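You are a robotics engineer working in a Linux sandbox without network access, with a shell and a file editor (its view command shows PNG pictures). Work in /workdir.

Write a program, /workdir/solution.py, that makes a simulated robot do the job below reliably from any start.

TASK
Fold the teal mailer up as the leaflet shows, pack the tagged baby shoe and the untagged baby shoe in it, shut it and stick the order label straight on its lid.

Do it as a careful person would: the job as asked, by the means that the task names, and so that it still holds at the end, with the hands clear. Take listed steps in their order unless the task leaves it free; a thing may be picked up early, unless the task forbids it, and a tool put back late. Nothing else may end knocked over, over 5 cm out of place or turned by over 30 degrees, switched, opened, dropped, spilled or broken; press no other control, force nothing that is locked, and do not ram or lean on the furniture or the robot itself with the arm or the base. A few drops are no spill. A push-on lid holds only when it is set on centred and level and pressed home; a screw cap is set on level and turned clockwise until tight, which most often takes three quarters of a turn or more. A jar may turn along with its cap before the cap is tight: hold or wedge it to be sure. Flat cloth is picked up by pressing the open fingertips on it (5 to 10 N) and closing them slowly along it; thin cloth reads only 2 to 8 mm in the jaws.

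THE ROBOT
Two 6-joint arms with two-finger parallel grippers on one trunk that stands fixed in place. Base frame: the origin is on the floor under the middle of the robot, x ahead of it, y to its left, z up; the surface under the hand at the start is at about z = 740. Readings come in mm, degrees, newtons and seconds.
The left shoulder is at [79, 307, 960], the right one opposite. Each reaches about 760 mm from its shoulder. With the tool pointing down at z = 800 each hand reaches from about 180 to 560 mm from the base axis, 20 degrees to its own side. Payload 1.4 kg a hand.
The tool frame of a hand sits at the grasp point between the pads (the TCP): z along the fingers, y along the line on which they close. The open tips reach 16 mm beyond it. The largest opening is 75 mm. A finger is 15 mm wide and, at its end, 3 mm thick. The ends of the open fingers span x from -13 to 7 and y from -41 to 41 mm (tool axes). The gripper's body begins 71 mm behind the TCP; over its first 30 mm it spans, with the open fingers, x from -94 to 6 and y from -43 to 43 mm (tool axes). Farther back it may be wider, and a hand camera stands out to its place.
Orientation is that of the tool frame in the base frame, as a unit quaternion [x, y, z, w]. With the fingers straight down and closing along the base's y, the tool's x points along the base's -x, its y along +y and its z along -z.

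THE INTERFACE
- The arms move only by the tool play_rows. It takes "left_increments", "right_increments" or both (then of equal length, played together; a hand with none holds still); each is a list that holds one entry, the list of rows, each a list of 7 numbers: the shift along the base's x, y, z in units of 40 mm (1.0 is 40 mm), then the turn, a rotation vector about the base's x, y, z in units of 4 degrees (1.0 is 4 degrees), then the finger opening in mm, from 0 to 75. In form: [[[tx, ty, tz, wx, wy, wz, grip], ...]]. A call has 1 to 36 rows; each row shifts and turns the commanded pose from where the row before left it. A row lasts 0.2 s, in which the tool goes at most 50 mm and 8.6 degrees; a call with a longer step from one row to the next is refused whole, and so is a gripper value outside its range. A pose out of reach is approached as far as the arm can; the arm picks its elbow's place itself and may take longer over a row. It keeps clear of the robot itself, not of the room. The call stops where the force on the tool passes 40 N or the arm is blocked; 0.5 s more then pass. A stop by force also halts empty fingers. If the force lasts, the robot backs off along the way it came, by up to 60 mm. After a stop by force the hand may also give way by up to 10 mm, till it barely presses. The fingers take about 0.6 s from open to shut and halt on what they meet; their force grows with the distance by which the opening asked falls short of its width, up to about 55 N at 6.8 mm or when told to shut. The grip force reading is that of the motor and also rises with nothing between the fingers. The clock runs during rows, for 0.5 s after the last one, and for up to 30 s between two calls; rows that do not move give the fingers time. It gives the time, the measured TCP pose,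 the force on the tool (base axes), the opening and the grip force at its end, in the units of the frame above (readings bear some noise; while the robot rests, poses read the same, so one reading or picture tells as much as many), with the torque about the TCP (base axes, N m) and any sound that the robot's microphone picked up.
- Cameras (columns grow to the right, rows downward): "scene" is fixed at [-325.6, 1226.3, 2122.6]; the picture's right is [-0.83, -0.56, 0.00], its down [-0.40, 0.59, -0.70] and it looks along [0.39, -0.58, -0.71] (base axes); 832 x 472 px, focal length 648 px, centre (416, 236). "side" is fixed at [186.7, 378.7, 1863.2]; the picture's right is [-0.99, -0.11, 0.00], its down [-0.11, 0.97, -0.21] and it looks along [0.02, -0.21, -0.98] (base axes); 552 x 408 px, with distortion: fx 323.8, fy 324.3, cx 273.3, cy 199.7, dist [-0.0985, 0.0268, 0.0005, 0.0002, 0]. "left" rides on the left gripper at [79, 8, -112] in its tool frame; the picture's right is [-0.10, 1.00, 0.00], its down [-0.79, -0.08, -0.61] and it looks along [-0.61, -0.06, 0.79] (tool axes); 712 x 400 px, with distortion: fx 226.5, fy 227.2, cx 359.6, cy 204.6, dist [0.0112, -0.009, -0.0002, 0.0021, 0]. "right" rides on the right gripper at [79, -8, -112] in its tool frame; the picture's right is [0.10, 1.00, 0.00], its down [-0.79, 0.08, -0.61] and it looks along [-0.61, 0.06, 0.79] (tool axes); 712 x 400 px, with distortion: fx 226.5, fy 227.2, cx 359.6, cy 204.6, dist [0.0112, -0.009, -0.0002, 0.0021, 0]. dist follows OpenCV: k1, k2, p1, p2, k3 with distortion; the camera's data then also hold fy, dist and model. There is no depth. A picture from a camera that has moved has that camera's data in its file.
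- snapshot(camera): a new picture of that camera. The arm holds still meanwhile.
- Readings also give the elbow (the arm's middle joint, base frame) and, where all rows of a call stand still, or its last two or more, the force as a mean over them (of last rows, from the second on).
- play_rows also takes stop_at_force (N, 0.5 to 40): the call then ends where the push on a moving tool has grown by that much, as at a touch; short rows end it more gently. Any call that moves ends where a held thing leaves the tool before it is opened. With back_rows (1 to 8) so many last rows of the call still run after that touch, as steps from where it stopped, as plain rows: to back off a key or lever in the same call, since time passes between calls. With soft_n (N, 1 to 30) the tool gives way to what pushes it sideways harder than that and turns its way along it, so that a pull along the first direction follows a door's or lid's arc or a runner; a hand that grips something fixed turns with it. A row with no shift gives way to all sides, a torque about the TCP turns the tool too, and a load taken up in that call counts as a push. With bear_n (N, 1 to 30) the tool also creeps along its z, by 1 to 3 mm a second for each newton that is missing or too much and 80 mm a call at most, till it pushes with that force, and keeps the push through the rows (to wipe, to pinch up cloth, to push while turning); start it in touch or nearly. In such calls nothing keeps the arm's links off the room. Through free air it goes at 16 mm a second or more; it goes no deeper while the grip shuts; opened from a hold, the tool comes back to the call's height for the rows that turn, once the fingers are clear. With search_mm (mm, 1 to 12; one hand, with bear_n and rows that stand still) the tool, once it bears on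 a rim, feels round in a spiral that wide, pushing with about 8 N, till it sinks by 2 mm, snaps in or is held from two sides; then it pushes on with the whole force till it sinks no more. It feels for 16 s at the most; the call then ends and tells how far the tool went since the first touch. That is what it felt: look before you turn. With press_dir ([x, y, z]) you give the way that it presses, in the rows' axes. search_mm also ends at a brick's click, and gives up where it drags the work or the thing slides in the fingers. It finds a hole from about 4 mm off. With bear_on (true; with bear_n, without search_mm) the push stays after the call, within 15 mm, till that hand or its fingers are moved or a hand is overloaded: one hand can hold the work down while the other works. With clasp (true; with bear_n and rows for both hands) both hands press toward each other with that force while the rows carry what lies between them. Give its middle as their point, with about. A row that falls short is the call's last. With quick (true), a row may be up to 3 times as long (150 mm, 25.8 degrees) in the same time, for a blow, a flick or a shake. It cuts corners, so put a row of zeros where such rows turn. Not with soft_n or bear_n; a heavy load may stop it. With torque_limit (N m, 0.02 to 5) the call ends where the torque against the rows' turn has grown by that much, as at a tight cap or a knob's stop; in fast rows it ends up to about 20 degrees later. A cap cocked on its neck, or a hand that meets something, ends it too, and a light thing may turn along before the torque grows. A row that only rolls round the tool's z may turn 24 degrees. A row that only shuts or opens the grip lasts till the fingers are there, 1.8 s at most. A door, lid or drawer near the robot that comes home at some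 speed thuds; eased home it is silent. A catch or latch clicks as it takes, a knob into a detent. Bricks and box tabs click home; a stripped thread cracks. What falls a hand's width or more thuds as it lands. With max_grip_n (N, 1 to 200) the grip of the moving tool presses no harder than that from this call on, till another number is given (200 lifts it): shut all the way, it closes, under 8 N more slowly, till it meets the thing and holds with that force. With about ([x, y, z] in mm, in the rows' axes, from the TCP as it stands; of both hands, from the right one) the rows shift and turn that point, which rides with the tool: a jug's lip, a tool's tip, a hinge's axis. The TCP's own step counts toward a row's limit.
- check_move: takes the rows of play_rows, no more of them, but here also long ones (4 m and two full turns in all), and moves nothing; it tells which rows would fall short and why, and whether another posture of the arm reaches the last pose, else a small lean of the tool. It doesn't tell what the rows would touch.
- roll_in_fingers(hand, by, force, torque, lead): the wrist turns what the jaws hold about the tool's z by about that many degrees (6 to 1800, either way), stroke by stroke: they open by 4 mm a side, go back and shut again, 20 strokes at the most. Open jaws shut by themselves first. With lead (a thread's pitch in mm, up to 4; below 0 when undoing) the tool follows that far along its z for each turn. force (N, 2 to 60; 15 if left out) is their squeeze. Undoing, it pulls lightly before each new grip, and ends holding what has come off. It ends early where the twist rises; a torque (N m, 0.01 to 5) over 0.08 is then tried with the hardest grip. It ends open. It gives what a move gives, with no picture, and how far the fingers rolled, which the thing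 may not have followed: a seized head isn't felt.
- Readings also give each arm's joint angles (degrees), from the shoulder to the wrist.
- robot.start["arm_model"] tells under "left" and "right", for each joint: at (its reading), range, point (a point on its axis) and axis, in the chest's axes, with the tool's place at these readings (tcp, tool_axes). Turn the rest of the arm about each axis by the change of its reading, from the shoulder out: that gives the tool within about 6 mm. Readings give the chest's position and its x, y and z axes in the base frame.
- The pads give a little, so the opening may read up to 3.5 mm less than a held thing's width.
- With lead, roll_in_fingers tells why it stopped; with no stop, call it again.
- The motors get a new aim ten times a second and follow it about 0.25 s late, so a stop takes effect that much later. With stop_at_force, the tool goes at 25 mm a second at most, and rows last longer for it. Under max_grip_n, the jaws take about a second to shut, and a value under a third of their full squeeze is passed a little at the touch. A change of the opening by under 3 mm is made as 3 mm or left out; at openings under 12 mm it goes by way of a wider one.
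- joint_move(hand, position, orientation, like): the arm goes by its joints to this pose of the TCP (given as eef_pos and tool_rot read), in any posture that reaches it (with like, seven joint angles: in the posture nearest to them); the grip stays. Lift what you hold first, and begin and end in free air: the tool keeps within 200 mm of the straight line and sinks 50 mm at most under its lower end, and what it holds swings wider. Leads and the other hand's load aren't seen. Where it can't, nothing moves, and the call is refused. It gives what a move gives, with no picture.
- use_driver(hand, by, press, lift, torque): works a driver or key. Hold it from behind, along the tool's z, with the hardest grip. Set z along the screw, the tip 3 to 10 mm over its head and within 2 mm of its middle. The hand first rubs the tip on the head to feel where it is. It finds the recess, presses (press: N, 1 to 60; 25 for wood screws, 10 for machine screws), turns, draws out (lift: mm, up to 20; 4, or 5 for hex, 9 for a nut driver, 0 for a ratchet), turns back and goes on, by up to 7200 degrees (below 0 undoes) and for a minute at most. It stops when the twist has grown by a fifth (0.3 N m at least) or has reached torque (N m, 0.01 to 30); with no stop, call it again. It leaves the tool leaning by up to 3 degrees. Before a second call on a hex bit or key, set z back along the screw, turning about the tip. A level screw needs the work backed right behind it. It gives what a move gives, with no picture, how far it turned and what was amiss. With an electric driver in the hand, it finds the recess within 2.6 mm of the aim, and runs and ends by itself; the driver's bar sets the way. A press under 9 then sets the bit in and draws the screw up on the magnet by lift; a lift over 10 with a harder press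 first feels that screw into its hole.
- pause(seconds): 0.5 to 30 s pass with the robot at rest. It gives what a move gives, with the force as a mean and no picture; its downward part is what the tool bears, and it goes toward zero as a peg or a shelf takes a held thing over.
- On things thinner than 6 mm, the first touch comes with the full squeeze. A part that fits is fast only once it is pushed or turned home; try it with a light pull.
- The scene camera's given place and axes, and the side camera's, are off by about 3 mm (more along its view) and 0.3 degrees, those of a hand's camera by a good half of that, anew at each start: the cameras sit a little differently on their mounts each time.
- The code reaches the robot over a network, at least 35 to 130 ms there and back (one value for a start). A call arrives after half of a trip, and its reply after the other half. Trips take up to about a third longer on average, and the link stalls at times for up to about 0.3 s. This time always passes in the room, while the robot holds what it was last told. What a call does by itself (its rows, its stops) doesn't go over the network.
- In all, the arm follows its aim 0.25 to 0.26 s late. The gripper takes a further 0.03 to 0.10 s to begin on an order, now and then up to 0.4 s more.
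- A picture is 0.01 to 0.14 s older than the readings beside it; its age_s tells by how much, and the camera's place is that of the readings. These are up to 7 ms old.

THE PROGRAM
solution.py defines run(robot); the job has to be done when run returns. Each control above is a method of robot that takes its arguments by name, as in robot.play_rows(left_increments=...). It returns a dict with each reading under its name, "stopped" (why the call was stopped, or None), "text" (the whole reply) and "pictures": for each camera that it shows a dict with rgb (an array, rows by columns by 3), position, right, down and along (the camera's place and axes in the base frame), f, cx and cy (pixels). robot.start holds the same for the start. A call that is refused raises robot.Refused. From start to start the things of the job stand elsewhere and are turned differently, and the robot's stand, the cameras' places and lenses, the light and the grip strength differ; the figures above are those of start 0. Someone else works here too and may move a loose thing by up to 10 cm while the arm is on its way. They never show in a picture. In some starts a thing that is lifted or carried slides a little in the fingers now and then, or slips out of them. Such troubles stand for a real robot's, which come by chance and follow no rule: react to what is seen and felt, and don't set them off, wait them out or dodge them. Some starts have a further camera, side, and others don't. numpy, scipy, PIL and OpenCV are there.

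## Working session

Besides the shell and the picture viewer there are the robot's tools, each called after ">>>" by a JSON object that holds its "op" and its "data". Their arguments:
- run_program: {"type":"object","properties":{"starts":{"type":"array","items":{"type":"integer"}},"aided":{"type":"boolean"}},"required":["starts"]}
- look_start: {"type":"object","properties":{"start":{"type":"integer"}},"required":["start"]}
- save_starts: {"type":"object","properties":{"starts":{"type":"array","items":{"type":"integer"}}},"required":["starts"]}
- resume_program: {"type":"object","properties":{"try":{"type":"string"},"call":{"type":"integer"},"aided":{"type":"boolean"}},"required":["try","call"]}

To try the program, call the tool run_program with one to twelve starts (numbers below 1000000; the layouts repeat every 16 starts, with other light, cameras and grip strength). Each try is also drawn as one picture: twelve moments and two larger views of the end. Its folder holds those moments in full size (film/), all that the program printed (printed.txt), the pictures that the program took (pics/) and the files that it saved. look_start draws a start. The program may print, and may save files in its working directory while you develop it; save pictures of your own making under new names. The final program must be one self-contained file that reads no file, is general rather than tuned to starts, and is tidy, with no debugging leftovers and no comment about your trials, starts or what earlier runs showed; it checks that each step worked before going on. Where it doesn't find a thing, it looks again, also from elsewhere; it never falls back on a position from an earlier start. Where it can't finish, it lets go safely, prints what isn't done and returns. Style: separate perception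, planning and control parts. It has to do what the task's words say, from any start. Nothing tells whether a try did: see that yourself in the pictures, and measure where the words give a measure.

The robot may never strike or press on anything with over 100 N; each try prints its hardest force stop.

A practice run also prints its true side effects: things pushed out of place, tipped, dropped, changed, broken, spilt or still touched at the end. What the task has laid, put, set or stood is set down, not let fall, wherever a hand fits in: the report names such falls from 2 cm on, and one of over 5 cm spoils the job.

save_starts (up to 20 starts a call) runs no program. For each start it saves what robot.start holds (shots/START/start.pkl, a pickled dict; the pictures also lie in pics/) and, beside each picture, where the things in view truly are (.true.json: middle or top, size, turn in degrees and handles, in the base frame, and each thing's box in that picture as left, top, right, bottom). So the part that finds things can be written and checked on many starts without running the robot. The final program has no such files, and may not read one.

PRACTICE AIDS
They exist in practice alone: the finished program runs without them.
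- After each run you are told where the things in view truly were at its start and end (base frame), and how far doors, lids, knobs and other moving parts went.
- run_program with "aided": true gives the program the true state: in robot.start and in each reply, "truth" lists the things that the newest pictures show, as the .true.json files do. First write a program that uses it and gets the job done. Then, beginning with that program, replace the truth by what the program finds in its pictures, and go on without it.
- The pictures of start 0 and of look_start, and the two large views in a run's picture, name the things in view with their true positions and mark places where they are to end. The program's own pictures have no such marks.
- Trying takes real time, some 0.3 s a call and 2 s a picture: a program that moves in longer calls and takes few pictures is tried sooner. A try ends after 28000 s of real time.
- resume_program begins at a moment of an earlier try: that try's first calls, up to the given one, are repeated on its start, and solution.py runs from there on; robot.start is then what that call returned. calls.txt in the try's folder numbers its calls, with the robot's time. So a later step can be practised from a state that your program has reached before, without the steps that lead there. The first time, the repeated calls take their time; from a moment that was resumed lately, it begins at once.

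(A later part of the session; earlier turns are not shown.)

```bash
cd /workdir && ls && cat solution.py && cat tmp/aud.py && wc -l dev.py src/*.py && cat lg.sh dry.py
```

```text
__pycache__
build.py
dev.py
dry.py
ex.py
flat.py
kin.py
lg.sh
lib.py
pics
runs
shots
show.py
solution.py
src
start0
tmp
util.py
import sys
sys.path.insert(0,'/workdir')
from dev import *
def run(robot):
    r=resume(robot,'067','packed')
    try: exp(r)
    finally: r.done()
def exp(r):
    h,g='right','left';tp=[0,0,16];y=-20
    r.trav(g,r.w(g,att(40),tp,[230,40,170]),top=170)
    r.shut(g,h,154)
    r.label()
import sys;sys.path.insert(0,'/workdir')
from dev import *
tp=np.array([0,0,16.])
W=lambda h,R,tp,p,w=0:mway(B,h,R,np.array(tp,float),np.array(p,float),np.zeros(3),w)
B=planar(420,-20,-72)
for al in (154,125,92,86,68,50,31,0):
    st=dict(F=91,B=91,lid=90-al,T=91,Lw=93,Rw=93,Lfe=90,Lbe=90,Rfe=90,Rbe=90,Ro=90,Rt=90,Ri=90,Lo=90,Lt=90,Li=90);m=Mailer(B,folds(**st))
    if al>=90: R,c,s,x=att(68,np.interp(al,[110,150],[0,12])),[6,-20,-52],112,79
    else: R,c,s,x=att(np.interp(al,[50,88],[45,68])),[5,0,16],68,20
    w=W('left',R,c,lidpt(al,s,-1.5,x));print(apply(invert(B)@w.tool,tp))
    audit(f'{al}',{'left':w,'right':W('right',att(60,0,90),tp,[40,-62,47] if al>50 else [20,-92,72])},m,12)
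  434 dev.py
  241 src/a_geometry.py
   79 src/b_mailer.py
  178 src/c_perception.py
  183 src/d_control.py
 1115 total
#!/bin/bash
# log of the newest run; optional regex of angle keys to keep
f=$(ls -d /workdir/runs/* | tail -1)/log.txt
python3 - "$f" "$1" <<'P'
import sys,re,ast
for l in open(sys.argv[1]):
    l=l.rstrip()
    if l.startswith('LOOK') and '{' in l:
        a,b=l.split('{',1);d=ast.literal_eval('{'+b)
        l=a.replace('.0','')+' '.join(f'{k}={v}' for k,v in sorted(d.items()) if not sys.argv[2] or re.fullmatch(sys.argv[2],k))
    print(l)
P
date +%T
"""kinematic dry run of solution.py: python3 dry.py [start]"""
import sys,os,runpy
sys.path.insert(0,'/workdir')
import dev
from dev import *
from util import load,truth
class Fake:
    Refused=RuntimeError
    def __init__(s,n):
        s.start=load(n);s.start['truth']=list(truth(n).values());s.r={k:v for k,v in s.start.items() if k.startswith(('left_','right_'))};s.t=0
        s.cmd={h:pose(Rotation.from_quat(s.start[h+'_tool_rot']).as_matrix(),s.start[h+'_eef_pos']) for h in HANDS};s.worst={}
    def reply(s): return dict(s.r,stopped=None,text='',clock=s.t,truth=s.start['truth'],pictures=s.start['pictures'])
    def snapshot(s,camera): return s.reply()
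    def pause(s,seconds): return s.reply()
    def play_rows(s,**k):
        for h in HANDS:
            for row in k.get(h+'_increments',[[]])[0]:
                assert np.linalg.norm(row[:3])*40<=50*(3 if k.get('quick') else 1) and np.linalg.norm(row[3:6])*4<=8.6*(3 if k.get('quick') else 1),('row too long',row)
                s.t+=.2
        for h in HANDS:
            a=s.rig[h];q=a.aim;T=forward(h,q);s.r[h+'_eef_pos']=T[:3,3];s.r[h+'_tool_rot']=Rotation.from_matrix(T[:3,:3]).as_quat();s.r[h+'_width']=a.opening
        return s.reply()
F=Fake(int(sys.argv[1]) if len(sys.argv)>1 else 3)
play=Rig.play;W={}
def checked(s,tracks,**o):
    F.rig=s
    import traceback
    line=[f.lineno for f in traceback.extract_stack() if f.filename.endswith('solution.py')][-1]
    for i in range(len(next(iter(tracks.values())))):
        S={};v={}
        for h in HANDS:
            q,w,tq=tracks[h][i] if h in tracks else (s[h].aim,s[h].opening,s[h].torque)
            qt=q+s[h].model.joint_error(s[h].model.params,gravity_torque(h,q),0.);S[h]=arm_spheres(h,qt,w)
            if h in tracks: v['mg'+h[0]]=(joint_margin(q+tq/Arm.STIFFNESS),6);v['tab'+h[0]]=((S[h][46:,2]-S[h][46:,3]).min()-740,6);v['xmin'+h[0]]=((S[h][:-7,0]-S[h][:-7,3]).min(),130)
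        v['hh']=(clearance(*S.values()),15)
        for k,(x,lim) in v.items():
            if x<lim: W[line,k]=min(W.get((line,k),1e9),x)
    return play(s,tracks,**o)
Rig.play=checked
Dev.done=lambda s:None;Dev.ck=lambda s,n:None;Dev.say=lambda s,*a:s.lines.append('')
_look=Dev.look
def look(s,*a,**k):
    _look(s,*a,**k);s.ang={}
Dev.look=look;Dev.resync=lambda s:None
os.chdir('/workdir/tmp')
try: runpy.run_path('/workdir/solution.py')['run'](F)
finally: print('dry: time',round(F.t),{f'L{l} {k}':round(v) for (l,k),v in W.items()})
```

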